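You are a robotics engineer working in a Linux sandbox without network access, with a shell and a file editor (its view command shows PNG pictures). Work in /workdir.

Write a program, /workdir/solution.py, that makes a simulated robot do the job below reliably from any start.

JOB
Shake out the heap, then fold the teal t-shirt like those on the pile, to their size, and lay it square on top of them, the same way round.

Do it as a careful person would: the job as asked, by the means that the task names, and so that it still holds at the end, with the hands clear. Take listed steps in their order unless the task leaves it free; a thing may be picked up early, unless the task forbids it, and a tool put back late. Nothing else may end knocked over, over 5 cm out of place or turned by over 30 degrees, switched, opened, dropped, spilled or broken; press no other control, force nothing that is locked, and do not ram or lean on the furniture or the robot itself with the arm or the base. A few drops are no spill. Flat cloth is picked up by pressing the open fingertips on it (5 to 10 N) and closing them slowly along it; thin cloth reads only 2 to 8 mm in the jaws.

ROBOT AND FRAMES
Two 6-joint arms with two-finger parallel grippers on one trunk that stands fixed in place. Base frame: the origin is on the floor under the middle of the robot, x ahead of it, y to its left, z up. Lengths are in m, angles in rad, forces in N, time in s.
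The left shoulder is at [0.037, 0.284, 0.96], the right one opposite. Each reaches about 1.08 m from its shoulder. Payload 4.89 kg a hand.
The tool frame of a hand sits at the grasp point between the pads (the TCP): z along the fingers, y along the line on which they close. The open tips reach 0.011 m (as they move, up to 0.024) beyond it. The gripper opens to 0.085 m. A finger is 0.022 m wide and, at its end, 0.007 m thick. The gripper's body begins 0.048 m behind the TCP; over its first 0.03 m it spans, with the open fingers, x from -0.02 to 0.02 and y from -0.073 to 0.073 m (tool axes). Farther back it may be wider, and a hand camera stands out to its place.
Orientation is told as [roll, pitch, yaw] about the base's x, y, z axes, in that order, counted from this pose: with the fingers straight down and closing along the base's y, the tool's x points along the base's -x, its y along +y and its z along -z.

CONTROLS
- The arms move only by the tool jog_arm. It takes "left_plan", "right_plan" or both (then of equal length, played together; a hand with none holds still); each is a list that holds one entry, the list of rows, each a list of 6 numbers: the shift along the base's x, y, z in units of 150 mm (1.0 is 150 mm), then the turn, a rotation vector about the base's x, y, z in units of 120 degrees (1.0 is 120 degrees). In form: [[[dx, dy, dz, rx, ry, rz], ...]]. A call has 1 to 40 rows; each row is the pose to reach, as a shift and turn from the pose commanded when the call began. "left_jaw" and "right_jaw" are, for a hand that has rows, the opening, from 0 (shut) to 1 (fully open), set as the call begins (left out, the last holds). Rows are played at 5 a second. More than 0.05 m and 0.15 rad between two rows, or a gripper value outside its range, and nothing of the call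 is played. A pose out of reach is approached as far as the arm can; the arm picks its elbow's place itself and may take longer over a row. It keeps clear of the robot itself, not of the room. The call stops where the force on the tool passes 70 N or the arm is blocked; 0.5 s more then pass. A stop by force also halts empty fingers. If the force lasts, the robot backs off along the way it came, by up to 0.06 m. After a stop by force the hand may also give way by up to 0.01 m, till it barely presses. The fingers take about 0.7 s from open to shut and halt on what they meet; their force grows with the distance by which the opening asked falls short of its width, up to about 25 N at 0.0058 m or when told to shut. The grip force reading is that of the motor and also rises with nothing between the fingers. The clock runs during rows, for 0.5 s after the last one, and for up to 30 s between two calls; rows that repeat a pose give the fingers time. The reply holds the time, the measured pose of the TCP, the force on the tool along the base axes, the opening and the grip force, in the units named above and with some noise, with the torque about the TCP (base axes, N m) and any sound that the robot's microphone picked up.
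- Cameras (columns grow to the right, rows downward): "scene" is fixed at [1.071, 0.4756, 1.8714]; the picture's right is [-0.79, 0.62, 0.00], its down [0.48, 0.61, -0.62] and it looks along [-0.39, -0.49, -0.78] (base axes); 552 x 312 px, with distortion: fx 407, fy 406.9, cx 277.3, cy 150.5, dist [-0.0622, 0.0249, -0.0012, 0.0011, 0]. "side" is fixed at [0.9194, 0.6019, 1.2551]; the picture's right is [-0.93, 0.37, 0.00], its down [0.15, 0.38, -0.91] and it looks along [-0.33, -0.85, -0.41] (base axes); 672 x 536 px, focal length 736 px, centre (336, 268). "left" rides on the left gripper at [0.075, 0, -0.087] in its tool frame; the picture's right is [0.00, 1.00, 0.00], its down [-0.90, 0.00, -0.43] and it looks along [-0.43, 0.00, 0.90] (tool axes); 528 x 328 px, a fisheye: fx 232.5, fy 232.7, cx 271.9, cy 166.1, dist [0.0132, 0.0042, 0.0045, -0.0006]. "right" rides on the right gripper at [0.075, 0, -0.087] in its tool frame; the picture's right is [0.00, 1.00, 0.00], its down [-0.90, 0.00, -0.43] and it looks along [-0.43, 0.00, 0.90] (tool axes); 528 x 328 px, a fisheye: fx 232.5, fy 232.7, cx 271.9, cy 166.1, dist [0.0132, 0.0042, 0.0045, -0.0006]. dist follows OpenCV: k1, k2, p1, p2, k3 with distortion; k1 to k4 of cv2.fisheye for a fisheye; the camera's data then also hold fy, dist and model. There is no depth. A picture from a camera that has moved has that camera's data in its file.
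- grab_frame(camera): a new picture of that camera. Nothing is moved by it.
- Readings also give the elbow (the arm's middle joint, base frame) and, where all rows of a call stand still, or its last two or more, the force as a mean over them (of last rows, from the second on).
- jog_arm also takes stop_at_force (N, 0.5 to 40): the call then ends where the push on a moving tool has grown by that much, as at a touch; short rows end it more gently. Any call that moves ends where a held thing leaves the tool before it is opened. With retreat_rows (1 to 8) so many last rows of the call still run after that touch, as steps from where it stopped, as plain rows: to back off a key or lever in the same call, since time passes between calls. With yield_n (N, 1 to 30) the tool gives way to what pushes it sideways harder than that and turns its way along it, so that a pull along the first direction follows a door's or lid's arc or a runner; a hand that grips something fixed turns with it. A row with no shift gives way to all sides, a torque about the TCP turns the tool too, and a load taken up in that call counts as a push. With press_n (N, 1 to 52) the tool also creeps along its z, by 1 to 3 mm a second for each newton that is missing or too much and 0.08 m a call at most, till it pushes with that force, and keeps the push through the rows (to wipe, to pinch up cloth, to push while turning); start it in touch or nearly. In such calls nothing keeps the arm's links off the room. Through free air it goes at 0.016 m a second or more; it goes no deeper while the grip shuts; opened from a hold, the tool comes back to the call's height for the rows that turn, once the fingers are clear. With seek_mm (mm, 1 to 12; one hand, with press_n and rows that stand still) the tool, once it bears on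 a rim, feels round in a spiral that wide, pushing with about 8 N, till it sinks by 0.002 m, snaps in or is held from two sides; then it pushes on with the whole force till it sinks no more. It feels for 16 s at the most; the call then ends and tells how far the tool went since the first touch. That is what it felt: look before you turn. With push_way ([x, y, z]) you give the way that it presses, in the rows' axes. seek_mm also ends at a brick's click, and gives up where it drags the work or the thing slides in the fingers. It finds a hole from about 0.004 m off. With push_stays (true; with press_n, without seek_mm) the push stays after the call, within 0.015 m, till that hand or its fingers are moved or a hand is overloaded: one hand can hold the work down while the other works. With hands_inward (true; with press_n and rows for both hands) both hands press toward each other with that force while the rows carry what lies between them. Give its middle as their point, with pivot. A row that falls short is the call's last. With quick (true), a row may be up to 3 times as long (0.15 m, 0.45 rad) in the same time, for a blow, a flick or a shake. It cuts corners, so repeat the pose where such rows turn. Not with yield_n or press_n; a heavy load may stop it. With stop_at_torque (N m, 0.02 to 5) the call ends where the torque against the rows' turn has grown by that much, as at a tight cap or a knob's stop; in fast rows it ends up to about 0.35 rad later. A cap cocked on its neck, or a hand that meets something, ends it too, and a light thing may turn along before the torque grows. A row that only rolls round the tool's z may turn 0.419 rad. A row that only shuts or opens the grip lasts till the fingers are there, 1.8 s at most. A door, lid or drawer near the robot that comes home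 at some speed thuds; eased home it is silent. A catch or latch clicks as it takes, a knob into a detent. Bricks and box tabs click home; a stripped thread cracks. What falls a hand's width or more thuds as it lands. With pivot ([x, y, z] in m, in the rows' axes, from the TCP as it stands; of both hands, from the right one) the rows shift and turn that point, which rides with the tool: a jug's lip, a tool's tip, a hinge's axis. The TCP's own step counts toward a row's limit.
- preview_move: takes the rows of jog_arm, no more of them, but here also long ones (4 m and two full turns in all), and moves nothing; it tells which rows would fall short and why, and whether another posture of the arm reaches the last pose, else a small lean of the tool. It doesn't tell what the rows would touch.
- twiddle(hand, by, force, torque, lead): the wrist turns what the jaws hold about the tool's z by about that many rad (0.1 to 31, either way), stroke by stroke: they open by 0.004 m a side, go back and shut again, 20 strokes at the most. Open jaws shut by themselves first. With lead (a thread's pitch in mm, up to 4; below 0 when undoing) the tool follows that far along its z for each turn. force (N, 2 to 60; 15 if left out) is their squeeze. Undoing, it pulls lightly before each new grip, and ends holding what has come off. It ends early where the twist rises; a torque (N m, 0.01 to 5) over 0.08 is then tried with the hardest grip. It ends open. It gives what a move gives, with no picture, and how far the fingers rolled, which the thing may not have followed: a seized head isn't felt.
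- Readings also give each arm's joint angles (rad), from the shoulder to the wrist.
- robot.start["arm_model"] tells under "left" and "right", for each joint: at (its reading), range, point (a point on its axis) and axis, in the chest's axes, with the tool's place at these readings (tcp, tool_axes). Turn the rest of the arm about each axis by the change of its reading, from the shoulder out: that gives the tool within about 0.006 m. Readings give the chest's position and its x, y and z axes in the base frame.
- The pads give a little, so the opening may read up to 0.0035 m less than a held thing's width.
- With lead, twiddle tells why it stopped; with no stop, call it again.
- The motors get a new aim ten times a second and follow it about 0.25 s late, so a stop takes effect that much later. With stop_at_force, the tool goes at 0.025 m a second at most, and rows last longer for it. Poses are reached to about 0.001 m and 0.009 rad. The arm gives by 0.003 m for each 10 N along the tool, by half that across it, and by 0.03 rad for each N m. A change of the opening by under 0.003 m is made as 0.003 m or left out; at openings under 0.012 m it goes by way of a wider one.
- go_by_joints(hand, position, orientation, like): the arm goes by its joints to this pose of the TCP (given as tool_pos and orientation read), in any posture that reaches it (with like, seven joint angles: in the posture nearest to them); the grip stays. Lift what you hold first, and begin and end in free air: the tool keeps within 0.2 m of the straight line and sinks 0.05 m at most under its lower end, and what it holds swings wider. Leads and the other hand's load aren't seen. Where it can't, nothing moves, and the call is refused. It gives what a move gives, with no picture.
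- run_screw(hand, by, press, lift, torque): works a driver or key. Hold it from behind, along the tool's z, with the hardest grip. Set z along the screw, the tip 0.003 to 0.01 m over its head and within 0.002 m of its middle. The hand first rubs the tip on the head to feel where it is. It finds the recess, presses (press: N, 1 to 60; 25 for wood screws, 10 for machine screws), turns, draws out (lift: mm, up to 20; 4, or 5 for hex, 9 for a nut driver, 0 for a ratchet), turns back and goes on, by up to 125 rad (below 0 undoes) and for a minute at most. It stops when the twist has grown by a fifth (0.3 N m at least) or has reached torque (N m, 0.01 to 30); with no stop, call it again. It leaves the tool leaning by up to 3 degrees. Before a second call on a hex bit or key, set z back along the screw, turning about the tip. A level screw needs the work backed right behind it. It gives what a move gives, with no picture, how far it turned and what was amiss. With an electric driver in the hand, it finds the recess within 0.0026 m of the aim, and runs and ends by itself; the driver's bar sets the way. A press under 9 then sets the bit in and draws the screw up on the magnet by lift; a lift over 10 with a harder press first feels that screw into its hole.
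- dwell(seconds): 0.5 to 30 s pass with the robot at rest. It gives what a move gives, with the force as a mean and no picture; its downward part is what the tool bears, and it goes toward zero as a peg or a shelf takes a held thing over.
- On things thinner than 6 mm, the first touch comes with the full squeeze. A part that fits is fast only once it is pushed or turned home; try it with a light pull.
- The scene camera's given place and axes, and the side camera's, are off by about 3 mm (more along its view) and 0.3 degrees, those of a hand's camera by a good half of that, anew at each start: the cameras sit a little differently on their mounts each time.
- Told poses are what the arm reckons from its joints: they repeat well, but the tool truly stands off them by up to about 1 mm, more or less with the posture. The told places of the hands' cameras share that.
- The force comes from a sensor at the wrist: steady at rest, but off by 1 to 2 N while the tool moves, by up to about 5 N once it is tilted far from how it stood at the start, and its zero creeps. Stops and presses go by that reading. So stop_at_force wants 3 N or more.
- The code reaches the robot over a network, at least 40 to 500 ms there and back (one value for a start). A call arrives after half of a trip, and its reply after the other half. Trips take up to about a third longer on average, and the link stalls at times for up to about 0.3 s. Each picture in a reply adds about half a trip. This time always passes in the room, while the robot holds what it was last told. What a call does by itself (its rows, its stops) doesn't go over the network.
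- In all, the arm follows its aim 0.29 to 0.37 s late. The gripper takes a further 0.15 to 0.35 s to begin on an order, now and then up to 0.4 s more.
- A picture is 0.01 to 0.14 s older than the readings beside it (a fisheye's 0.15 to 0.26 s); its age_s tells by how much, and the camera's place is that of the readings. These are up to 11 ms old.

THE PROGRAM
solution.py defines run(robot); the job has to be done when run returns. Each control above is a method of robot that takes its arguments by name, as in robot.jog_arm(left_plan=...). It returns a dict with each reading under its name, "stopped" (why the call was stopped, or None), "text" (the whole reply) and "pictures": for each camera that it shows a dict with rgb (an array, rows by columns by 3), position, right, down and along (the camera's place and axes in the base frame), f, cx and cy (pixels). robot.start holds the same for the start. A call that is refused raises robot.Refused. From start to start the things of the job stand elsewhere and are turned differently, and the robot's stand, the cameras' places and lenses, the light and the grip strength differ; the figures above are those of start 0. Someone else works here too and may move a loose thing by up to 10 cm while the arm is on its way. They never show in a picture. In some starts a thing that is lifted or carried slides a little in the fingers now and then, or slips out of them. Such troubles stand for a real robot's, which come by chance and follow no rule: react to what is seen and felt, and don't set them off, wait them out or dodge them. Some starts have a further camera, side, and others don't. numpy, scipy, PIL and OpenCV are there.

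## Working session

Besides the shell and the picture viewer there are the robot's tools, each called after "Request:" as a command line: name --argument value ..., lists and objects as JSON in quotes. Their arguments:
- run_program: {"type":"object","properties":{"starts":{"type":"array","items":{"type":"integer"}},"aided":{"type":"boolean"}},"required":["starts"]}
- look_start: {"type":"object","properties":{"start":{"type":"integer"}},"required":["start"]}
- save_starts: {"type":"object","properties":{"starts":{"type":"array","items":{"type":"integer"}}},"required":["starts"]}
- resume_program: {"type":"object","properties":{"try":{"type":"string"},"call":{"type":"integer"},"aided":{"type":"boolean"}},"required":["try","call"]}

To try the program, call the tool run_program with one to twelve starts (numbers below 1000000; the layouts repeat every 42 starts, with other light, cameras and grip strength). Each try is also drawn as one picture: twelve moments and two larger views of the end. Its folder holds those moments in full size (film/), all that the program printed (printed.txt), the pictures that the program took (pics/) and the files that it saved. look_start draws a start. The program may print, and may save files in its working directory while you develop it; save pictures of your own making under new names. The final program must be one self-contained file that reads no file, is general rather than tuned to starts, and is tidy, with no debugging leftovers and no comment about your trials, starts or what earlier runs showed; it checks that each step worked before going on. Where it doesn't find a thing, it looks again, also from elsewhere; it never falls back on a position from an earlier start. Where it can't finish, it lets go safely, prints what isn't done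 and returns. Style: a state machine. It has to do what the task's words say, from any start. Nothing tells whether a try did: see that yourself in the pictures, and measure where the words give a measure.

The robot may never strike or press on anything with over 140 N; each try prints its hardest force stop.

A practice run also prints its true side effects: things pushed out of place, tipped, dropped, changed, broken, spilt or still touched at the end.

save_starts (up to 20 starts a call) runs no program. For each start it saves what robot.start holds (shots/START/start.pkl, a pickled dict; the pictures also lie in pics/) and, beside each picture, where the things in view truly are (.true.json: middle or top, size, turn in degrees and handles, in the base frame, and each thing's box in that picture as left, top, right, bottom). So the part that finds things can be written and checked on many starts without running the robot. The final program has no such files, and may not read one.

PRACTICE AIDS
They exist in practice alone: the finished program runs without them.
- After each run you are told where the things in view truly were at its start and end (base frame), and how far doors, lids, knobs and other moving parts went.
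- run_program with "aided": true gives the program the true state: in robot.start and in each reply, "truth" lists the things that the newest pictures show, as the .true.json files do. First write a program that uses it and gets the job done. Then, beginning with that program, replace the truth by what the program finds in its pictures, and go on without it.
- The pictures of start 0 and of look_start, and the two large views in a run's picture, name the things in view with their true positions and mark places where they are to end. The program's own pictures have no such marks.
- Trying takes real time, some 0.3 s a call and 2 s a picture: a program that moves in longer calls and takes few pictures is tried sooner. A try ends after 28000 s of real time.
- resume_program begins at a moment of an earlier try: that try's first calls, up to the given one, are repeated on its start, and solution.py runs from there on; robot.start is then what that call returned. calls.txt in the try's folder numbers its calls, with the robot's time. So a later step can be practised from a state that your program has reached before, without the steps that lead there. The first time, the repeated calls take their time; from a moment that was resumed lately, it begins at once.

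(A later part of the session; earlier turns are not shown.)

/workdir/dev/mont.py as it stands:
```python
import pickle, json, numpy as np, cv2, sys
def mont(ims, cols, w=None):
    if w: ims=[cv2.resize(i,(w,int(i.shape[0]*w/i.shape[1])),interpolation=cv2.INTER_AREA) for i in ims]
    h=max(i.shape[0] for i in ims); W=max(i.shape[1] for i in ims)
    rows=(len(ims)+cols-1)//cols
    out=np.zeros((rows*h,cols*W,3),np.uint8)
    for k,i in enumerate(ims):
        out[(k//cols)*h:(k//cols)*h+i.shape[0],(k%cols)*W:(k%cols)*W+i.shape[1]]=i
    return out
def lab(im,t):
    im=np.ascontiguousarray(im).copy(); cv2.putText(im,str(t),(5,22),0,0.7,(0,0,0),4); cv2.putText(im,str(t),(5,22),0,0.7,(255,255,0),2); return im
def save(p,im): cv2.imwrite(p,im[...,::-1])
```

View /workdir/view/t.png

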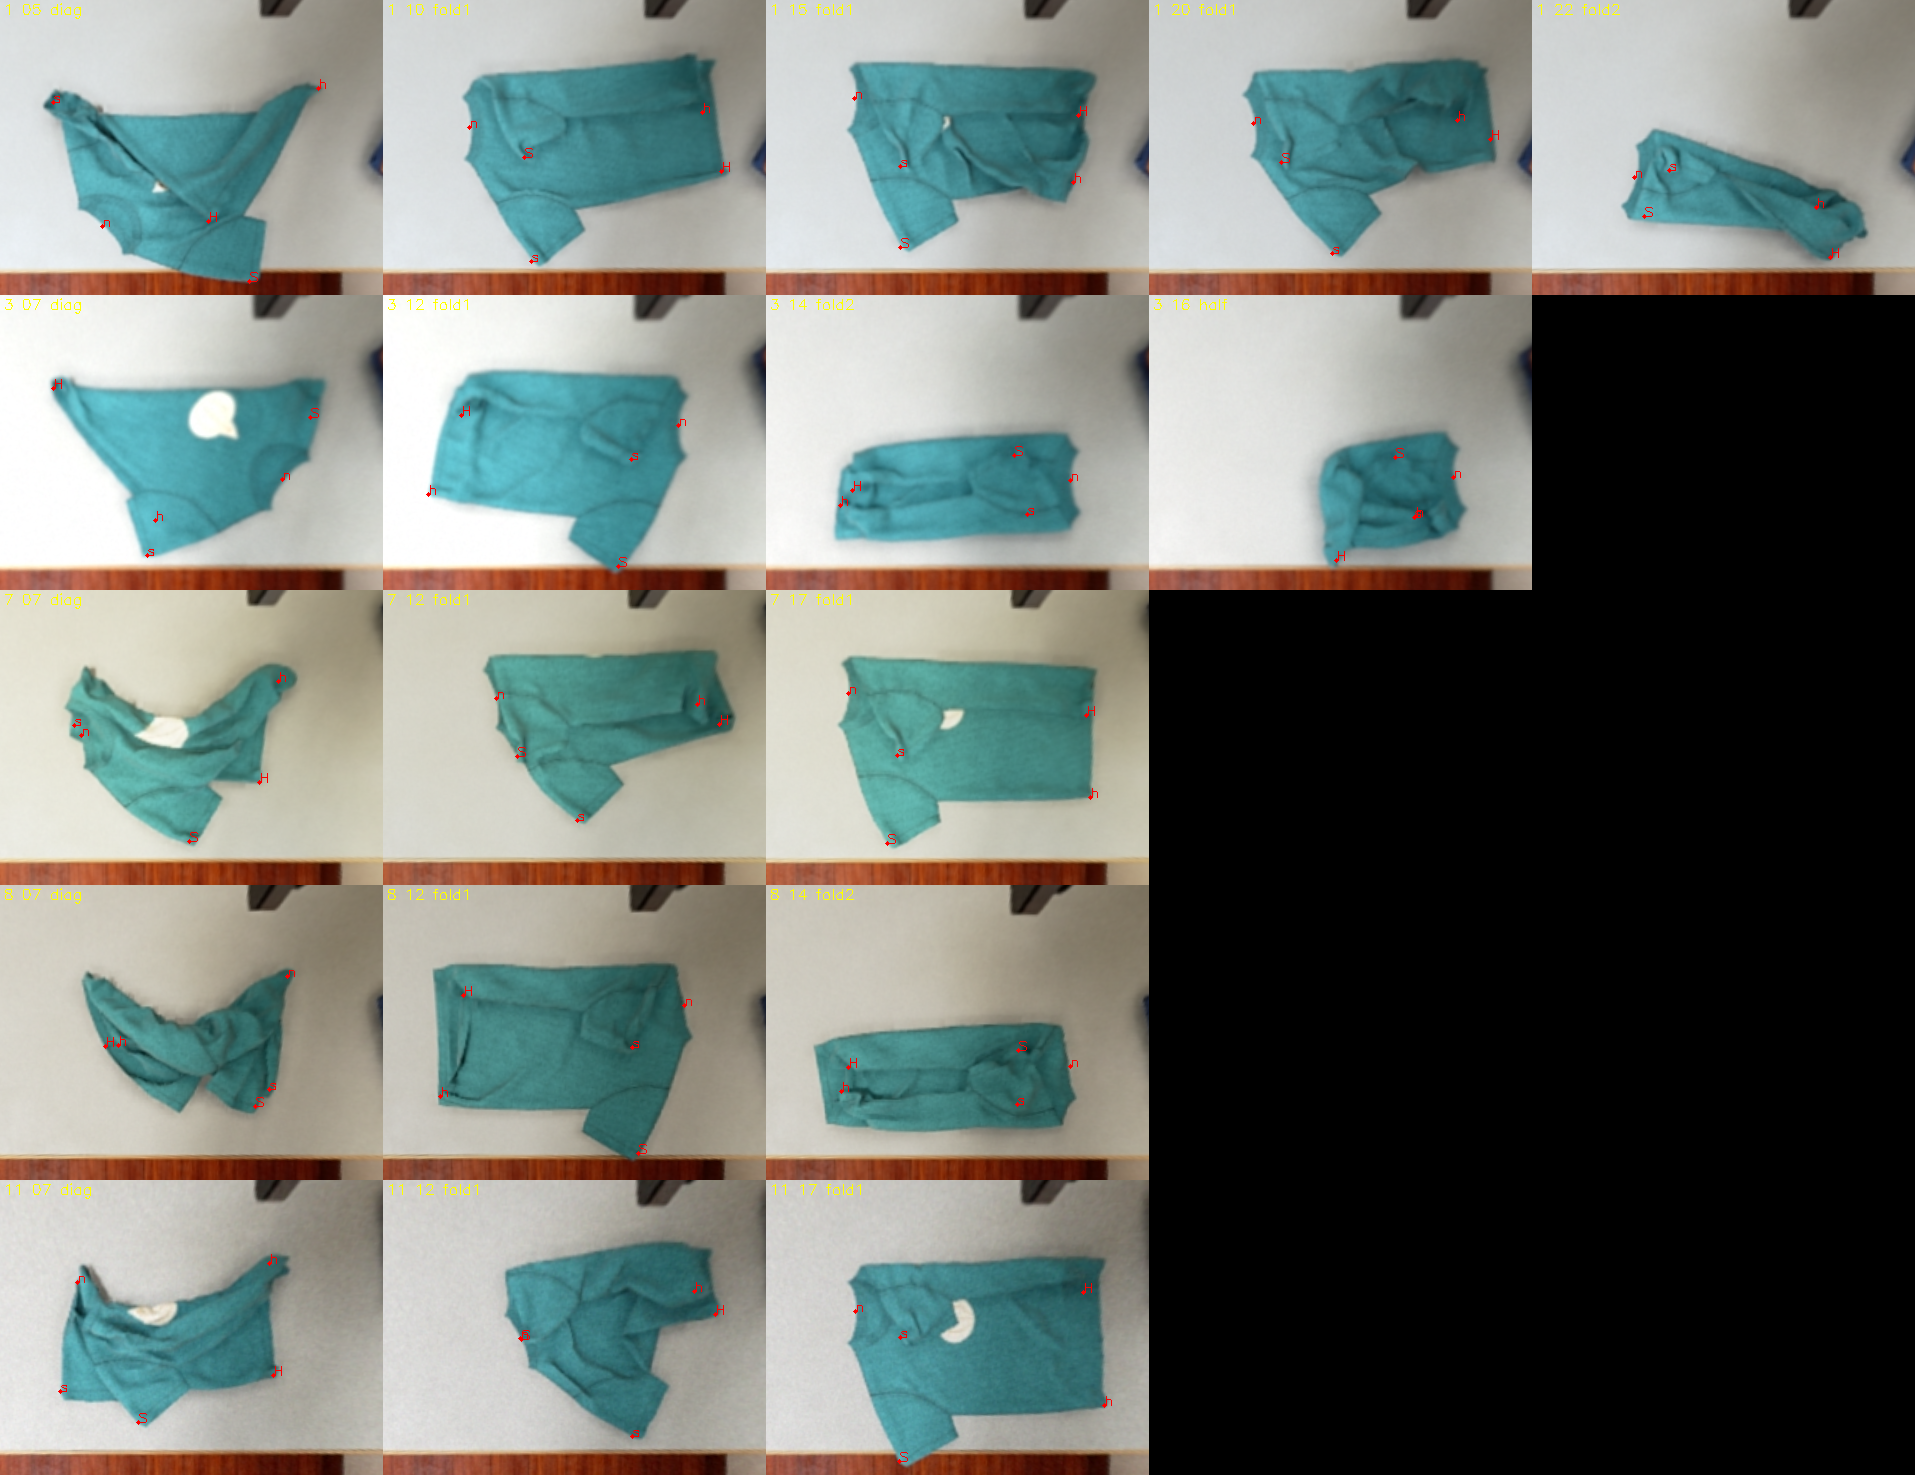

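```bash
cd /workdir; ls; ls dev runs; cat dev/rig.py
```

```text
dev
pics
runs
shots
solution.py
start0
view
dev:
base.py
build.py
dbg.py
dry3.py
e1.py
e2.py
e3.py
geo.py
kin.py
mock.py
mont.py
rig.py
seg.py
show.py
sum.sh

runs:
004_start0
005_start0
005_start1
005_start2
007_start0
007_start1
007_start10
007_start11
007_start2
007_start3
007_start4
007_start5
007_start6
007_start7
007_start8
007_start9
import math
import numpy as np
import cv2
from scipy.spatial.transform import Rotation as Rot

HANDS = ("left", "right")
SIDE = {"left": 1.0, "right": -1.0}
UP = np.array([0.0, 0.0, 1.0])
DOWN = np.diag([-1.0, 1.0, -1.0])
TIP = 0.024
SPARE = 0.012


def unit(v):
    v = np.asarray(v, float)
    return v / (np.linalg.norm(v) + 1e-12)


def heading(v):
    return math.atan2(v[1], v[0])


def way(angle):
    return np.array([math.cos(angle), math.sin(angle)])


def across(v):
    return np.array([-v[1], v[0]])


def turn(axis, angle):
    return Rot.from_rotvec(unit(axis) * angle).as_matrix()


def lean(toward, angle):
    """Rotation that swings fingers pointing down toward a level direction."""
    return turn([toward[1], -toward[0], 0.0], angle)


def upright(yaw=0.0):
    return turn(UP, yaw) @ DOWN


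class Arm:
    def __init__(self, hand, start):
        model = start["arm_model"][hand]
        self.side = SIDE[hand]
        self.base = np.array(start["chest position"]) + model["point"][0]

    def joints(self, tip, z):
        """Wrist and elbow points for fingertip places and finger directions (arrays of 3-vectors)."""
        wrist = tip - (0.242 + TIP) * z
        d = wrist - self.base
        head = np.arctan2(d[..., 1], d[..., 0]) + self.side * np.arcsin(np.minimum(1, 0.134 / np.hypot(d[..., 0], d[..., 1])))
        zero = np.zeros_like(head)
        ahead = np.stack([np.cos(head), np.sin(head), zero], -1)
        normal = np.stack([-np.sin(head), np.cos(head), zero], -1)
        link = np.cross(z, normal)
        inner = wrist - 0.1 * link / np.linalg.norm(link, axis=-1, keepdims=True)
        outer = inner + self.side * 0.134 * normal
        v = outer - self.base
        span = np.linalg.norm(v, axis=-1)
        rise = np.arctan2(v[..., 2], (v * ahead).sum(-1)) + np.arccos(np.clip((0.425 ** 2 + span ** 2 - 0.392 ** 2) / (0.85 * span), -1, 1))
        elbow = self.base + 0.425 * (np.cos(rise)[..., None] * ahead + np.sin(rise)[..., None] * UP)
        return 0.817 - span, np.stack([elbow, outer, inner, wrist, tip - 0.06 * z], -2)

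    def spare(self, tip, R):
        return float(self.joints(np.asarray(tip, float), R[:, 2])[0])

    def within_reach(self, tips, turns):
        """Leans each pose outward by as little as brings it within reach."""
        out = tips - self.base
        axis = np.stack([out[:, 1], -out[:, 0], 0 * out[:, 0]], -1)
        axis /= np.linalg.norm(axis, axis=1, keepdims=True)
        z = turns.as_matrix()[:, :, 2]
        angles = np.linspace(0, 1.1, 45)[:, None, None]
        zs = z * np.cos(angles) + np.cross(axis, z) * np.sin(angles) + axis * (axis * z).sum(1, keepdims=True) * (1 - np.cos(angles))
        spare = np.where(zs[..., 2] < -0.35, self.joints(tips, zs)[0], -1.0)
        spare[0] = self.joints(tips, z)[0]
        best = np.argmax(np.minimum(spare, SPARE), axis=0)
        return Rot.from_rotvec(axis * angles[best, 0]) * turns

    def pinch_pose(self, tip, closing, least=0.0):
        """Turn of a hand whose fingertips stand level at a point and close as nearly as can be along a line."""
        out = unit((tip - self.base)[:2])
        best = None
        for twist in np.radians([0, 15, -15, 30, -30, 45, -45, 60, -60, 75, -75, 90]):
            toward = way(heading(closing) + twist + math.pi / 2)
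            toward = toward if toward @ out > 0 else -toward
            for angle in np.arange(least, 0.85, 0.07):
                R = lean(toward, angle) @ upright(heading(toward))
                if self.spare(tip, R) > SPARE + 0.003:
                    cost = abs(twist) + 0.8 * angle
                    if best is None or cost < best[0]:
                        best = (cost, R)
                    break
            if best and best[0] <= abs(twist) + 0.8 * least:
                break
        return best


class Rig:
    def __init__(self, robot):
        self.robot = robot
        self.last = robot.start
        self.arm = {h: Arm(h, robot.start) for h in HANDS}
        self.tip, self.R = {}, {}
        self.sync(HANDS)

    def measured(self, hand):
        R = Rot.from_euler("xyz", self.last[hand + "_orientation"]).as_matrix() @ DOWN
        return np.array(self.last[hand + "_tool_pos"]) + TIP * R[:, 2], R

    def sync(self, hands):
        for h in hands:
            self.tip[h], self.R[h] = self.measured(h)

    def width(self, hand):
        return self.last[hand + "_grip_width"]

    def force(self, hand):
        return np.array(self.last[hand + "_contact_force"])

    def play(self, rows, jaw=None, **options):
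        """Plays rows of (fingertip, turn) for each hand; False if the robot stopped short."""
        count = len(next(iter(rows.values())))
        for first in range(0, count, 40):
            args = dict(options)
            for h, path in rows.items():
                part = path[first:first + 40]
                tcp = self.tip[h] - TIP * self.R[h][:, 2]
                args[h + "_plan"] = [[np.r_[(p - TIP * R[:, 2] - tcp) / 0.15,
                                            Rot.from_matrix(R @ self.R[h].T).as_rotvec() / math.radians(120)].tolist()
                                      for p, R in part]]
                if jaw and h in jaw:
                    args[h + "_jaw"] = float(np.clip(jaw[h] / 0.085, 0, 1))
                self.tip[h], self.R[h] = part[-1]
            self.last = self.robot.jog_arm(**args)
            astray = [h for h in rows if np.linalg.norm(self.measured(h)[0] - self.tip[h]) > 0.012]
            self.trace(rows, args, astray)
            self.sync(rows if self.last["stopped"] or "press_n" in options else astray)
            if self.last["stopped"] or (astray and "press_n" not in options):
                return False
        return True

    def trace(self, rows, args, astray):
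        pass

    def route(self, goals, step, spin):
        """Rows through waypoints (fingertip, turn); None keeps the last value."""
        poses = {}
        for h, points in goals.items():
            tips, turns = [self.tip[h]], [self.R[h]]
            for p, R in points:
                tips.append(tips[-1] if p is None else np.asarray(p, float))
                turns.append(turns[-1] if R is None else R)
            tips, turns = np.array(tips), Rot.from_matrix(np.array(turns))
            share = np.linspace(0, 1, 13)[1:]
            leg = np.repeat(np.arange(len(points)), len(share))
            share = np.tile(share, len(points))[:, None]
            dense = tips[leg] + (tips[leg + 1] - tips[leg]) * share
            swing = (turns[1:] * turns[:-1].inv()).as_rotvec()
            turned = self.arm[h].within_reach(dense, Rot.from_rotvec(swing[leg] * share) * turns[leg])
            poses[h] = (np.vstack([tips[:1], dense]), Rot.concatenate([turns[:1], turned]))
        effort = 1e-6
        for tips, turns in poses.values():
            tcp = tips - TIP * turns.as_matrix()[:, :, 2]
            effort = np.maximum(effort, np.maximum(np.linalg.norm(np.diff(tcp, axis=0), axis=1) / step,
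                                                   (turns[1:] * turns[:-1].inv()).magnitude() / spin))
        clock = np.r_[0, np.cumsum(effort)]
        marks = clock[::12] if len(clock) <= 61 else clock[[0, -1]]
        ticks = np.concatenate([np.linspace(a, b, math.ceil(b - a - 1e-3) + 1)[1:] for a, b in zip(marks, marks[1:])])
        at = np.interp(ticks if len(ticks) else clock[-1:], clock, np.arange(len(clock)))
        i = np.minimum(at.astype(int), len(clock) - 2)
        share = (at - i)[:, None]
        rows = {}
        for h, (tips, turns) in poses.items():
            swing = (turns[i + 1] * turns[i].inv()).as_rotvec()
            rows[h] = list(zip(tips[i] + (tips[i + 1] - tips[i]) * share, (Rot.from_rotvec(swing * share) * turns[i]).as_matrix()))
        return rows

    def move(self, goals, jaw=None, step=0.047, hold=0, **options):
        rows = self.route(goals, step, 0.14)
        return self.play({h: r + r[-1:] * hold for h, r in rows.items()}, jaw, **options)

    def stand(self, hands, rows, jaw=None, **options):
        return self.play({h: [(self.tip[h], self.R[h])] * rows for h in hands}, jaw, **options)

    def picture(self, camera):
        return self.robot.grab_frame(camera=camera)["pictures"][camera]
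```

```bash
cd /workdir; cat dev/dbg.py dev/seg.py dev/e3.py dev/build.py
```

```text
import pickle, time, traceback
_T0=time.time(); _LOG=open('log.txt','w')
def log(*a):
    with np.printoptions(precision=3,suppress=True): print(*a,file=_LOG,flush=True)
_N=[0,0]
def _trace(self,rows,args,astray):
    _N[1]+=1; r=self.last
    log(f"  #{_N[1]} t={r['t']:.1f} real={time.time()-_T0:.0f} n={len(args[next(iter(rows))+'_plan'][0])}",*[k for k in args if k[-4:] not in('plan',)],*[f"{h[0]}:{np.round(self.measured(h)[0],3)} w={r[h+'_grip_width']*1000:.1f} F={r[h+'_contact_force']}" for h in rows],('ASTRAY',astray,[self.tip[h] for h in astray]) if astray else '',('STOP '+r['stopped'][:90]) if r['stopped'] else '')
    if time.time()-_T0>_LIMIT: raise TimeoutError('real time')
_LIMIT=3300
Rig.trace=_trace
def _picture(self,camera,tag=''):
    r=self.robot.grab_frame(camera=camera); pic=r['pictures'][camera]; _N[0]+=1; _N[1]+=1
    pickle.dump(dict(pic,truth=r.get('truth'),tips={h:self.measured(h) for h in HANDS},t=self.last['t']),open(f"snap_{_N[0]:03d}_{camera}_{tag or getattr(self,'tag','')}.pkl",'wb'))
    for x in r.get('truth') or []:
        if 'teal' in x['name']: self.truth=x; log('  snap',_N[0],camera,tag,x['own_corners'],x['neck'],x['lies_open'],x['top_z']); break
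    else: log('  snap',_N[0],camera,tag or getattr(self,'tag',''))
    for x in r.get('truth') or []:
        if 'orange' in x['name']: self.pile=x
    return pic
Rig.picture=_picture
def teal(rgb):
    im=cv2.GaussianBlur(rgb.astype(np.float32),(0,0),0.8)
    r,g,b=im[...,0],im[...,1],im[...,2]
    return ((g-r)/(g+r+20)>0.14)&(g>0.78*b)&(g>25)
def project(cam, P):
    d=np.asarray(P,float)-cam['position']
    x=d@cam['right']; y=d@cam['down']; z=d@cam['along']; k=cam['dist']
    r=np.hypot(x,y)+1e-12; t=np.arctan2(r,z); t2=t*t
    s=t*(1+t2*(k[0]+t2*(k[1]+t2*(k[2]+t2*k[3]))))/r
    return cam['f']*x*s+cam['cx'], cam['fy']*y*s+cam['cy']
TZ=0.741
GX,GY=np.meshgrid(np.arange(0.55,1.15,0.002),np.arange(-0.3,0.65,0.002),indexing='ij')
def cloth(cam,z=0.746):
    u,v=project(cam,np.dstack([GX,GY,GX*0+z]))
    m=teal(cv2.remap(cam['rgb'],u.astype('f4'),v.astype('f4'),cv2.INTER_LINEAR)).astype('u1')
    m=cv2.morphologyEx(m,cv2.MORPH_OPEN,np.ones((3,3),'u1'))
    n,lab,st,_=cv2.connectedComponentsWithStats(m); m=lab==1+np.argmax(st[1:,4])
    return np.c_[GX[m],GY[m]]
def P(xy,z): return np.array([xy[0],xy[1],TZ+z])
def cat(h,c=0.15): return math.sqrt(h*h+2*h*c)-c*math.acosh(1+h/c)
class Job:
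    def __init__(s,robot,v):
        s.b=Rig(robot); s.v=v
    def pinch(s,at,w=0.047,others={},least=0.0):
        b=s.b; goals={}
        for h,(xy,closing) in at.items():
            R=b.arm[h].pinch_pose(P(xy,0),closing,least)[1]
            goals[h]=[(b.tip[h]+[0,0,max(0,TZ+0.1-b.tip[h][2])],None),(P(xy,0.09),R),(P(xy,0.005),R)]
        for h,g in others.items(): goals[h]=[(None,None),g,g]
        b.move(goals,{h:w for h in at})
        b.stand(at,3,press_n=6)
        b.stand(at,1,{h:0 for h in at},press_n=6)
    def shake(s,hands,v,n=2):
        b=s.b; b.play({h:[(b.tip[h]+np.array(v)*d,b.R[h]) for d in [1,1,0,0]*n] for h in hands},quick=True)
    def look(s,tag,back=None):
        b=s.b
        g={'left':(np.array([0.72,0.27,1.2]),upright()),'right':(np.array([0.70,-0.02,1.2]),upright())}
        b.move({h:[(b.tip[h]+(np.array([0,0,0.07]) if b.tip[h][2]<0.85 else 0),None),g[h]] for h in HANDS})
        b.stand(HANDS,1,{h:0.085 for h in HANDS})
        return b.picture('left',tag),b.picture('right',tag)
    def line(s):
        b=s.b; away=(np.array([0.66,-0.28,1.1]),upright())
        b.move({'left':[(b.tip['left']+[0,0,0.12],None),([0.68,0.06,1.27],upright())],'right':[away,away]})
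        s.shake(['left'],[-0.11,0,0.05])
        b.move({'left':[([0.72,0.3,1.14],None),([0.74,0.52,0.83],upright())],'right':[away,([0.68,0.02,1.08],upright())]},{'right':0.085})
        pts=cloth(b.picture('right','line'))
        d=np.linalg.norm(pts-b.tip['left'][:2],axis=1); tip=pts[d>d.max()-0.003].mean(0)
        out=unit(tip-pts[np.linalg.norm(pts-tip,axis=1)<0.05].mean(0))
        L=np.linalg.norm(P(tip,0)-b.tip['left']); log('line',tip,out,L)
        return tip,out,L
    def grip(s,xy,out,mode):
        return (xy-0.006*out,out) if mode=='E' else (xy-0.014*out,across(out))
    def hang(s,ys,most,dz=(0,0)):
        b=s.b; d0=np.linalg.norm(b.tip['left']-b.tip['right'])
        w=min(d0-0.005,most); yc=ys
        def pts(w,x,z):
            e=math.sqrt(max(w*w-(dz[0]-dz[1])**2,0.01))
            return {'left':np.array([x,yc+e/2,z+dz[0]]),'right':np.array([x,yc-e/2,z+dz[1]])}
        R={}
        for h in HANDS:
            yaw=heading(-b.R[h][:2,0]); R[h]=upright(yaw+s.spin.get(h,0))
        p=pts(w,0.50,1.08)
        b.move({h:[(b.tip[h]+[-0.02,0,0.12],None),(p[h],R[h])] for h in HANDS})
        if most>w+0.015:
            p=pts(most,0.50,1.08); b.move({h:[(p[h],None)] for h in HANDS},step=0.02,stop_at_force=3)
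        s.shake(HANDS,[-0.12,0,0.0] if s.v['shake']=='x' else [0,0,0.12])
        b.picture('scene','hang')
        return np.linalg.norm(b.tip['left']-b.tip['right'])
    def turn_to(s,at,target):
        # turn of each hand that brings the held line to the target heading
        a=heading(at['left']-at['right']); d=(target-a+math.pi)%(2*math.pi)-math.pi
        s.spin={h:d for h in HANDS}
    def run(s):
        b=s.b; v=s.v
        b.pile=dict(centre=[0.86,-0.3,0.77],yaw=-90)
        b.move({'left':[([0.68,0.12,1.1],upright())],'right':[([0.68,-0.28,1.1],upright())]})
        pts=cloth(b.picture('left','heap')); b.picture('right','heap')
        c=np.array(b.truth['centre'][:2]); oc=np.array(b.truth['own_corners'])[:,:2]
        if v['first']=='truth': xy=oc[2 if oc[2][1]>oc[3][1] else 3]
        else:
            d=(pts-c)@way(v['first']); xy=pts[d>d.max()-0.003].mean(0)
        s.pinch({'left':s.grip(xy,unit(xy-c),'S')},0.04)
        for k in range(3):
            tip,out,L=s.line()
            if L>0.42 or k==2: break
            b.stand(['left'],1,{'left':0.04})
            s.pinch({'left':s.grip(tip,out,'S')},0.04,{'right':([0.66,-0.28,1.1],None)})
        s.pinch({'right':s.grip(tip,out,'S')},0.04)
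        s.spin={h:0 for h in HANDS}
        w=s.hang(0.14,L+0.02); w=min(w,L+0.01)-0.01
        y={'left':0.14+w/2,'right':0.14-w/2}
        b.move({h:[([0.52,y[h],0.84],None),([0.88,y[h],0.79],None),([0.90,y[h],TZ+0.015],None)] for h in HANDS})
        b.stand(HANDS,1,{h:0.04 for h in HANDS})
        pic=s.look('diag')[0]
        for cycle in range(3):
            if b.last['t']>125: return log('late')
            pts=cloth(pic); c=pts.mean(0); oc=np.array(b.truth['own_corners'])[:,:2]
            hull=cv2.convexHull(pts.astype('f4'))
            depth=[cv2.pointPolygonTest(hull,tuple(map(float,q)),True) for q in oc]
            opts=[]
            for l,r,down in [(1,2,1),(3,0,1),(2,1,0),(0,3,0)]:
                a=heading(oc[l]-oc[r])
                cost=30*(max(depth[l],0.01)+max(depth[r],0.01))+max(0,-math.sin(a)+0.1)*3+(0 if down else 0.6)+2*max(0,oc[l][0]-0.9)+2*max(0,oc[r][0]-0.9)
                opts.append((cost,l,r,down))
            cost,l,r,down=min(opts); log('pair',opts,depth)
            at={'left':oc[l],'right':oc[r]}; n=across(unit(oc[l]-oc[r])); n=n if n@(oc[l]-c)>0 else -n
            g={h:s.grip(at[h],unit(n+ (0.35 if k<2 else 0)*unit(at[h]-at['left' if h=='right' else 'right'])),v['mode']) for h,k in (('left',l),('right',r))}
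            s.pinch(g,v['w'])
            sl='left' if l>=2 else 'right'; hm='right' if l>=2 else 'left'; sg=SIDE[sl]
            s.turn_to(at,math.pi/2-sg*0.25)
            for h in HANDS:
                yaw=heading(-b.R[h][:2,0])+s.spin[h]
                if abs(yaw)>2.3: s.spin[h]-=math.copysign(abs(yaw)-2.3,yaw)
            y={sl:0.12+sg*0.10,hm:0.12-sg*0.20}
            s.hang((y[sl]+y[hm])/2,0.31,(0.07,0) if sl=='left' else (0,0.07))
            xc=0.84; a={hm:0.157-0.012-v['half'],sl:0.237-0.014-v['half']}; xf=xc+v['half']; hh={hm:0.03,sl:0.07}
            R0={h:b.R[h] for h in HANDS}; fl=lean([1,0],v['foldlean'])
            b.move({h:[([0.50+a[h]-a[hm],y[h],0.83],None),([xf+a[h]-0.08,y[h],TZ+hh[h]+0.01],None),([xf+a[h]-cat(hh[h]),y[h],TZ+hh[h]],None)] for h in HANDS})
            b.picture('side','dragged')
            b.move({h:[([xf+0.2*a[h],y[h],TZ+0.85*a[h]+0.005],R0[h]),([xf-0.6*a[h],y[h],TZ+0.55*a[h]+0.012],fl@R0[h]),([xf-a[h],y[h],TZ+0.014],fl@R0[h])] for h in HANDS},step=0.03)
            b.picture('side','folded')
            b.stand(HANDS,1,{h:0.035 for h in HANDS})
            pic=s.look('fold1')[0]
            oc=np.array(b.truth['own_corners'])[:,:2]; ns,nh=(3,0) if l in(1,2) else (2,1)
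            if down and abs(np.linalg.norm(oc[ns]-oc[nh])-0.32)<0.035 and oc[ns][0]<0.66: break
        else: return
        # second side
        neck=np.array(b.truth['neck'][:2])
        e=unit(oc[ns]-oc[nh]); u=way(heading(e)-sg*0.25); n=across(u)*sg   # u toward the collar, n toward the robot
        at={sl:oc[ns],hm:oc[nh]}; log('second',u,n)
        g={sl:s.grip(at[sl],n,v['mode']),hm:s.grip(at[hm],unit(n-0.35*u),v['mode'])}
        s.pinch(g,v['w'])
        xf=0.645; R0={h:b.R[h] for h in HANDS}; fl=lean([-1,0],v['foldlean'])
        b.move({h:[(b.tip[h]+[-0.01,0,0.02],None),([xf-a[h],y[h],TZ+0.02],None),([xf-0.6*a[h],y[h],TZ+0.7*a[h]],None),([xf,y[h],TZ+0.85*a[h]+0.005],None),([xf+0.6*a[h],y[h],TZ+0.55*a[h]+0.014],fl@R0[h]),([xf+a[h],y[h],TZ+0.018],fl@R0[h])] for h in HANDS},step=0.03)
        b.stand(HANDS,1,{h:0.035 for h in HANDS})
        pts=cloth(s.look('fold2')[0])
        if b.last['t']>150: return log('late')
        # half
        yy=pts[:,1]*sg; top,bot=np.percentile(yy,99.7)*sg,np.percentile(yy,0.7)*sg
        mid=pts[abs(pts[:,1]-(top+bot)/2)<0.03]; x0,x1=np.percentile(mid[:,0],[1,99]); xm=(x0+x1)/2; log('strip',top,bot,x0,x1)
        xs={'left':xm+0.075,'right':xm-0.075}
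        s.pinch({h:(np.array([xs[h],bot+sg*0.008]),np.array([0,1.])) for h in HANDS},0.05,least=0.0) if False else s.pinch2(xs,bot+sg*0.008)
        y0=bot+sg*0.015; y1=top-sg*0.045; ym=(y0+y1)/2; r=abs(y1-y0)/2
        b.move({h:[([xs[h],ym-sg*r*c_,TZ+z],None) for c_,z in [(0.85,0.4*r),(0.45,0.75*r),(0,0.88*r),(-0.5,0.7*r),(-0.85,0.35*r+0.01),(-1,0.025)]] for h in HANDS},step=0.035)
        b.stand(HANDS,1,{h:0.035 for h in HANDS})
        pts=cloth(s.look('half')[1],0.755)
        yy=pts[:,1]*sg; top,bot=np.percentile(yy,99.7)*sg,np.percentile(yy,0.5)*sg
        mid=pts[abs(pts[:,1]-bot)<0.06]; x0,x1=np.percentile(mid[:,0],[1,99]); xm=(x0+x1)/2; log('packet',top,bot,x0,x1)
        s.pinch({'right':(np.array([xm,bot+sg*v['deep']]),np.array([0,1.]))},0.06,{'left':([0.6,0.42,1.1],None)})
        th=math.radians(b.pile['yaw']+90); d=way(th); c=np.array(b.pile['centre'][:2]); ht=0.782-TZ
        Rh=turn(UP,sg*math.pi/2+th)@b.R['right']
        roll=np.eye(3)
        def R(a):
            for rho in np.arange(0,0.8,0.05):
                Q=lean(d,a)@turn([d[0],d[1],0],-rho)@Rh
                if b.arm['right'].joints(P(c-d*0.13,ht),Q[:,2])[1][1][1]>-0.50: break
            log('rho',rho); return Q
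        b.move({'right':[(b.tip['right']+[0,sg*0.05,0.12],None),(b.tip['right']+[0,sg*0.1,0.3],None),(P(c+d*0.12,ht+0.27),R(0.6))]},step=0.04)
        b.picture('side','over'); b.picture('scene','over')
        b.move({'right':[(P(c+d*0.12,ht+0.215),R(0.7)),(P(c+d*0.04,ht+0.18),R(0.8)),(P(c-d*0.04,ht+0.11),R(0.9)),(P(c-d*0.095,ht+0.018),R(0.95))]},step=0.025)
        b.picture('side','laid'); b.picture('scene','laid')
        b.stand(['right'],1,{'right':0.025})
        b.move({'right':[(P(c-d*0.135,ht+0.03),None),(P(c-d*0.15,ht+0.12),None),([c[0]-0.12,max(c[1],-0.33),1.1],upright())]})
        b.stand(['right'],1,{'right':0.085})
        b.picture('right','end'); b.picture('side','end')
    def pinch2(s,xs,y):
        b=s.b; R={'left':upright(),'right':lean([1,0],0.42)@upright()}
        b.move({h:[(P((xs[h],y),0.10),R[h]),(P((xs[h],y),0.012),R[h])] for h in HANDS},{h:0.05 for h in HANDS})
        b.stand(HANDS,3,press_n=6); b.stand(HANDS,1,{h:0 for h in HANDS},press_n=6)
def run(robot):
    i=START_IDS[(robot.start['left_tool_pos'][0],robot.start['right_tool_pos'][0])]
    v=dict(first=['truth','truth',0.8,'truth',2.2,'truth','truth',1.5,'truth',1.5,'truth',2.6][i],mode='ESE'[i%3],w=[0.047,0.04,0.035][i%3],shake='xz'[i//2%2],foldlean=[0.0,0.4][i//4%2],half=0.088,deep=[0.008,0.016][i%2])
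    log(v); j=Job(robot,v)
    try: j.run()
    except Exception: log(traceback.format_exc())
    log('done',time.time()-_T0)
import sys,pickle,glob,re
ids={}
for f in glob.glob('shots/*/start.pkl'):
    s=pickle.load(open(f,'rb')); ids[(s['left_tool_pos'][0],s['right_tool_pos'][0])]=int(f.split('/')[1])
src=''.join(open(f'dev/{n}.py').read()+'\n' for n in sys.argv[1:])
if 'START_IDS' in src: src=f'START_IDS={ids}\n'+src
open('solution.py','w').write(src)
```

```bash
cd /workdir; cat dev/show.py dev/geo.py dev/mock.py dev/dry3.py dev/sum.sh
```

```text
import sys,glob; sys.path.insert(0,'dev')
from mont import *; from geo import *
def td(P,res=0.002,x1=1.15,x0=0.5,y0=-0.25,y1=0.65):
    im=grid(topdown(P,0.742,x0,x1,y0,y1,res),x1,y1,res)
    for t in P.get('truth') or []:
        if 'teal' in t['name']:
            for k,c in enumerate(t['own_corners']+[t['neck']]):
                q=(int((y1-c[1])/res),int((x1-c[0])/res)); cv2.circle(im,q,3,(255,0,0),-1); cv2.putText(im,'hHsSn'[k],q,0,0.6,(255,0,0),2)
    return im
def L(f): return pickle.load(open(f,'rb'))
def sheet(run,starts,pat,cols,res=0.0025,out='view/t.png',box=(1.1,0.55,-0.2,0.6),pad=True):
    ims=[]
    for i in starts:
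        fs=[f for f in sorted(glob.glob(f'runs/{run}_start{i}/snap_*')) if __import__('re').search(pat,f.split('/')[-1])]
        row=[]
        for f in fs:
            P=L(f); x1,x0,y0,y1=box
            im=topdown(P,0.745,x0,x1,y0,y1,res)
            for t in P.get('truth') or []:
                if 'teal' in t['name']:
                    for k,c in enumerate(t['own_corners']+[t['neck']]):
                        q=(int((y1-c[1])/res),int((x1-c[0])/res)); cv2.circle(im,q,2,(255,0,0),-1); cv2.putText(im,'hHsSn'[k],q,0,0.45,(255,0,0),1)
            cv2.putText(im,f"{i} {f.split('/')[-1][6:8]} {f.split('_')[-1][:-4]}",(3,14),0,0.5,(255,255,0),1); row.append(im)
        if pad and row: row=row[:cols]+[row[0]*0]*(cols-len(row))
        ims+=row
    save(out,mont(ims,cols))
import numpy as np, cv2
def project(cam, P):
    P=np.asarray(P,float); d=P-np.asarray(cam['position'])
    x=d@np.asarray(cam['right']); y=d@np.asarray(cam['down']); z=d@np.asarray(cam['along'])
    fx=cam['f']; fy=cam.get('fy',fx); k=cam.get('dist')
    if cam.get('model')=='fisheye':
        r=np.hypot(x,y)+1e-12; t=np.arctan2(r,z); t2=t*t
        s=t*(1+t2*(k[0]+t2*(k[1]+t2*(k[2]+t2*k[3]))))/r
        u,v=x*s,y*s; ok=t<1.12
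    else:
        zz=np.maximum(z,1e-3); u,v=x/zz,y/zz; ok=(z>0.01)&(u*u+v*v<1.5)
        if k is not None:
            r2=u*u+v*v; g=1+r2*(k[0]+r2*(k[1]+r2*k[4]))
            u,v=u*g+2*k[2]*u*v+k[3]*(r2+2*u*u), v*g+k[2]*(r2+2*v*v)+2*k[3]*u*v
    return fx*u+cam['cx'], fy*v+cam['cy'], ok
def topdown(cam,z=0.74,x0=0.45,x1=1.55,y0=-0.8,y1=1.0,res=0.002,img=None):
    xs=np.arange(x1,x0,-res); ys=np.arange(y1,y0,-res)
    X,Y=np.meshgrid(xs,ys,indexing='ij')
    u,v,ok=project(cam,np.dstack([X,Y,np.full_like(X,z)]))
    u[~ok]=-10
    return cv2.remap(cam['rgb'] if img is None else img,u.astype(np.float32),v.astype(np.float32),cv2.INTER_LINEAR)
def grid(im,x1=1.55,y1=1.0,res=0.002,step=0.1):
    im=im.copy()
    for x in np.arange(np.floor(x1/step)*step,x1-im.shape[0]*res,-step):
        r=int(round((x1-x)/res)); cv2.line(im,(0,r),(8,r),(255,255,0),1); cv2.putText(im,f'{x:.1f}',(10,r+4),0,0.4,(255,0,255),1)
        for y in np.arange(np.floor(y1/step)*step,y1-im.shape[1]*res,-step):
            c=int(round((y1-y)/res)); cv2.circle(im,(c,r),1,(255,0,255),-1)
    for y in np.arange(np.floor(y1/step)*step,y1-im.shape[1]*res,-step):
        c=int(round((y1-y)/res)); cv2.putText(im,f'{y:.1f}',(c-10,12),0,0.4,(255,0,255),1)
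    return im
"""kinematic dry run: checks row limits, reach, wall and arm-arm clearance; replays stored pictures"""
import pickle,glob,sys,os,numpy as np,math
from scipy.spatial.transform import Rotation as Rot
def segdist(a,b,c,d):
    t=np.linspace(0,1,12)[:,None]; return np.linalg.norm((a+(b-a)*t)[:,None]-(c+(d-c)*t)[None],axis=-1).min()
class Mock:
    class Refused(Exception): pass
    def __init__(s,ns,start,pics):
        s.ns=ns; s.start=pickle.load(open(f'/workdir/shots/{start}/start.pkl','rb')); s.cur=dict(s.start); s.pics=pics; s.n=0
        s.arm={h:ns['Arm'](h,s.start) for h in ('left','right')}
    def body(s,h,p,R):
        tip=p+0.024*R[:,2]; sp,J=s.arm[h].joints(tip,R[:,2]); cam=p+R@[0.075,0,-0.087]
        return sp,J,[(J[0],J[1],0.045),(J[1],J[2],0.05),(J[2],J[3],0.05),(J[3],p-0.11*R[:,2],0.045),(p+R@[0,0.05,-0.06],p+R@[0,-0.05,-0.06],0.02),(p-0.06*R[:,2],tip,0.02),(cam,p-0.12*R[:,2],0.02)]
    def jog_arm(s,**a):
        D=np.diag([-1.,1,-1]); st={}; s.n+=1
        for h in ('left','right'):
            p=np.array(s.cur[h+'_tool_pos']); R=Rot.from_euler('xyz',s.cur[h+'_orientation']).as_matrix()@D; st[h]=[(p,R)]
            for r in a.get(h+'_plan',[[]])[0]: st[h].append((p+0.15*np.array(r[:3]),Rot.from_rotvec(np.array(r[3:])*2*math.pi/3).as_matrix()@R))
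            k=3 if a.get('quick') else 1
            for (p0,R0),(p1,R1) in zip(st[h],st[h][1:]):
                if np.linalg.norm(p1-p0)>0.05*k or Rot.from_matrix(R1@R0.T).magnitude()>0.15*k: print('REFUSED',s.n,h,np.linalg.norm(p1-p0),Rot.from_matrix(R1@R0.T).magnitude())
            if h+'_jaw' in a: s.cur[h+'_grip_width']=max(0.004,a[h+'_jaw']*0.085)
        n=max(map(len,st.values())); assert n<=41; sp=wall=gap=9; tw=0
        for i in range(n):
            B={h:s.body(h,*v[min(i,len(v)-1)]) for h,v in st.items()}
            sp=min(sp,B['left'][0],B['right'][0]); wall=min(wall,B['right'][1][:,1].min())
            gap=min(gap,min(segdist(a_,b,c,d)-r-q for a_,b,r in B['left'][2] for c,d,q in B['right'][2]))
            for h,v in st.items():
                R=v[min(i,len(v)-1)][1]; l=B[h][1][3]-B[h][1][2]; tw=max(tw,abs(math.atan2(R[:,1]@l,-R[:,0]@l)))
        if sp<0.005 or wall<-0.51 or gap<0.03 or tw>2.8: print(f'call {s.n} t={s.cur["t"]:.0f} spare {sp:.3f} wall {wall:.3f} gap {gap:.3f} twist {tw:.2f}',*[np.round(v[-1][0],2) for v in st.values()])
        for h,v in st.items(): s.cur[h+'_tool_pos']=list(v[-1][0]); s.cur[h+'_orientation']=list(Rot.from_matrix(v[-1][1]@D).as_euler('xyz'))
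        s.cur['t']+=0.2*(n-1)+0.8
        return dict(s.cur)
    def grab_frame(s,camera):
        pic,truth=s.pics(camera,s); return dict(pictures={camera:pic},truth=truth)
import sys,os; sys.path.insert(0,'/workdir/dev'); from mock import *
import cv2,json
os.makedirs('/tmp/dry',exist_ok=True); os.chdir('/tmp/dry')
for start,flip in [(0,1),(7,-1),(4,1)]:
    ns={}; exec(open('/workdir/solution.py').read(),ns)
    def poly(pts,oc,neck): return np.array(pts),dict(name='teal',centre=list(np.mean(pts,0))+[0.75],own_corners=[list(p)+[0.74] for p in oc],neck=list(neck)+[.74],lies_open=1,top_z=0.76)
    f=lambda P:[(x,0.12+flip*(y-0.12)) for x,y in P]
    o=(lambda oc:oc) if flip>0 else (lambda oc:[oc[1],oc[0],oc[3],oc[2]])
    sc={'heap':poly([(.7,0),(.8,-.1),(.9,0),(.75,.07)],[(.7,0),(.7,0),(.8,-.1),(.75,.07)],(.8,0)),
        'line':poly([(.74,.07),(.7,.3),(.74,.5),(.8,.3)],[(0,0)]*4,(0,0)),
        'diag':poly(f([(.95,-.08),(.65,.016),(.7,.27),(.92,.35)]),o(f([(.95,-.08),(.8,.09),(.92,.35),(.65,.016)])),(0,0)),
        'fold1':poly(f([(.68,-.09),(.6,.22),(.8,.34),(.93,.33),(.93,-.09)]),o(f([(.87,-.09),(.68,-.09),(.605,.22),(.79,.22)])),(0,0)),
        'fold2':poly([(.64,-.1),(.64,.34),(.83,.34),(.83,-.1)],[(0,0)]*4,(0,0)),
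        'half':poly(f([(.64,.11),(.64,.34),(.83,.34),(.83,.11)]),[(0,0)]*4,(0,0))}
    pile=[t for c in ('scene','right','left') for t in json.load(open(f'/workdir/shots/{start}/pics/000_{c}.true.json'))['things'] if 'orange' in t['name']][:1]
    def pics(c,m):
        fr=sys._getframe(2); tag=fr.f_locals.get('tag'); P,T=sc.get(tag,sc['heap']); return {'poly':P},[T]+pile
    def cloth(cam,z=0):
        m=np.zeros(ns['GX'].shape,'u1'); cv2.fillPoly(m,[np.int32(np.c_[(cam['poly'][:,1]+.3)/.002,(cam['poly'][:,0]-.55)/.002])],1); return np.c_[ns['GX'][m>0],ns['GY'][m>0]]
    ns['cloth']=cloth; m=Mock(ns,start,pics); ns['run'](m); print('t',m.cur['t']); os.system('grep -v "^  " log.txt | cut -c1-200; grep -A9 Traceback log.txt')
for d in $(ls -dv runs/$1_*); do echo "== ${d#runs/} $(grep '^  #' $d/log.txt | tail -1 | cut -d' ' -f3-5) $(grep -E '^(line|late|[A-Za-z]*Error)' $d/log.txt | sed 's/line .*] \(0\....\).*/L=\1/' | tr '\n' ' ') $(grep -E 'snap.*left (diag|fold|half)' $d/log.txt | awk '{print $4,$(NF-1)}' | tr '\n' ' ') stops=$(grep -c STOP $d/log.txt) astray=$(grep -c ASTRAY $d/log.txt)"; done
```

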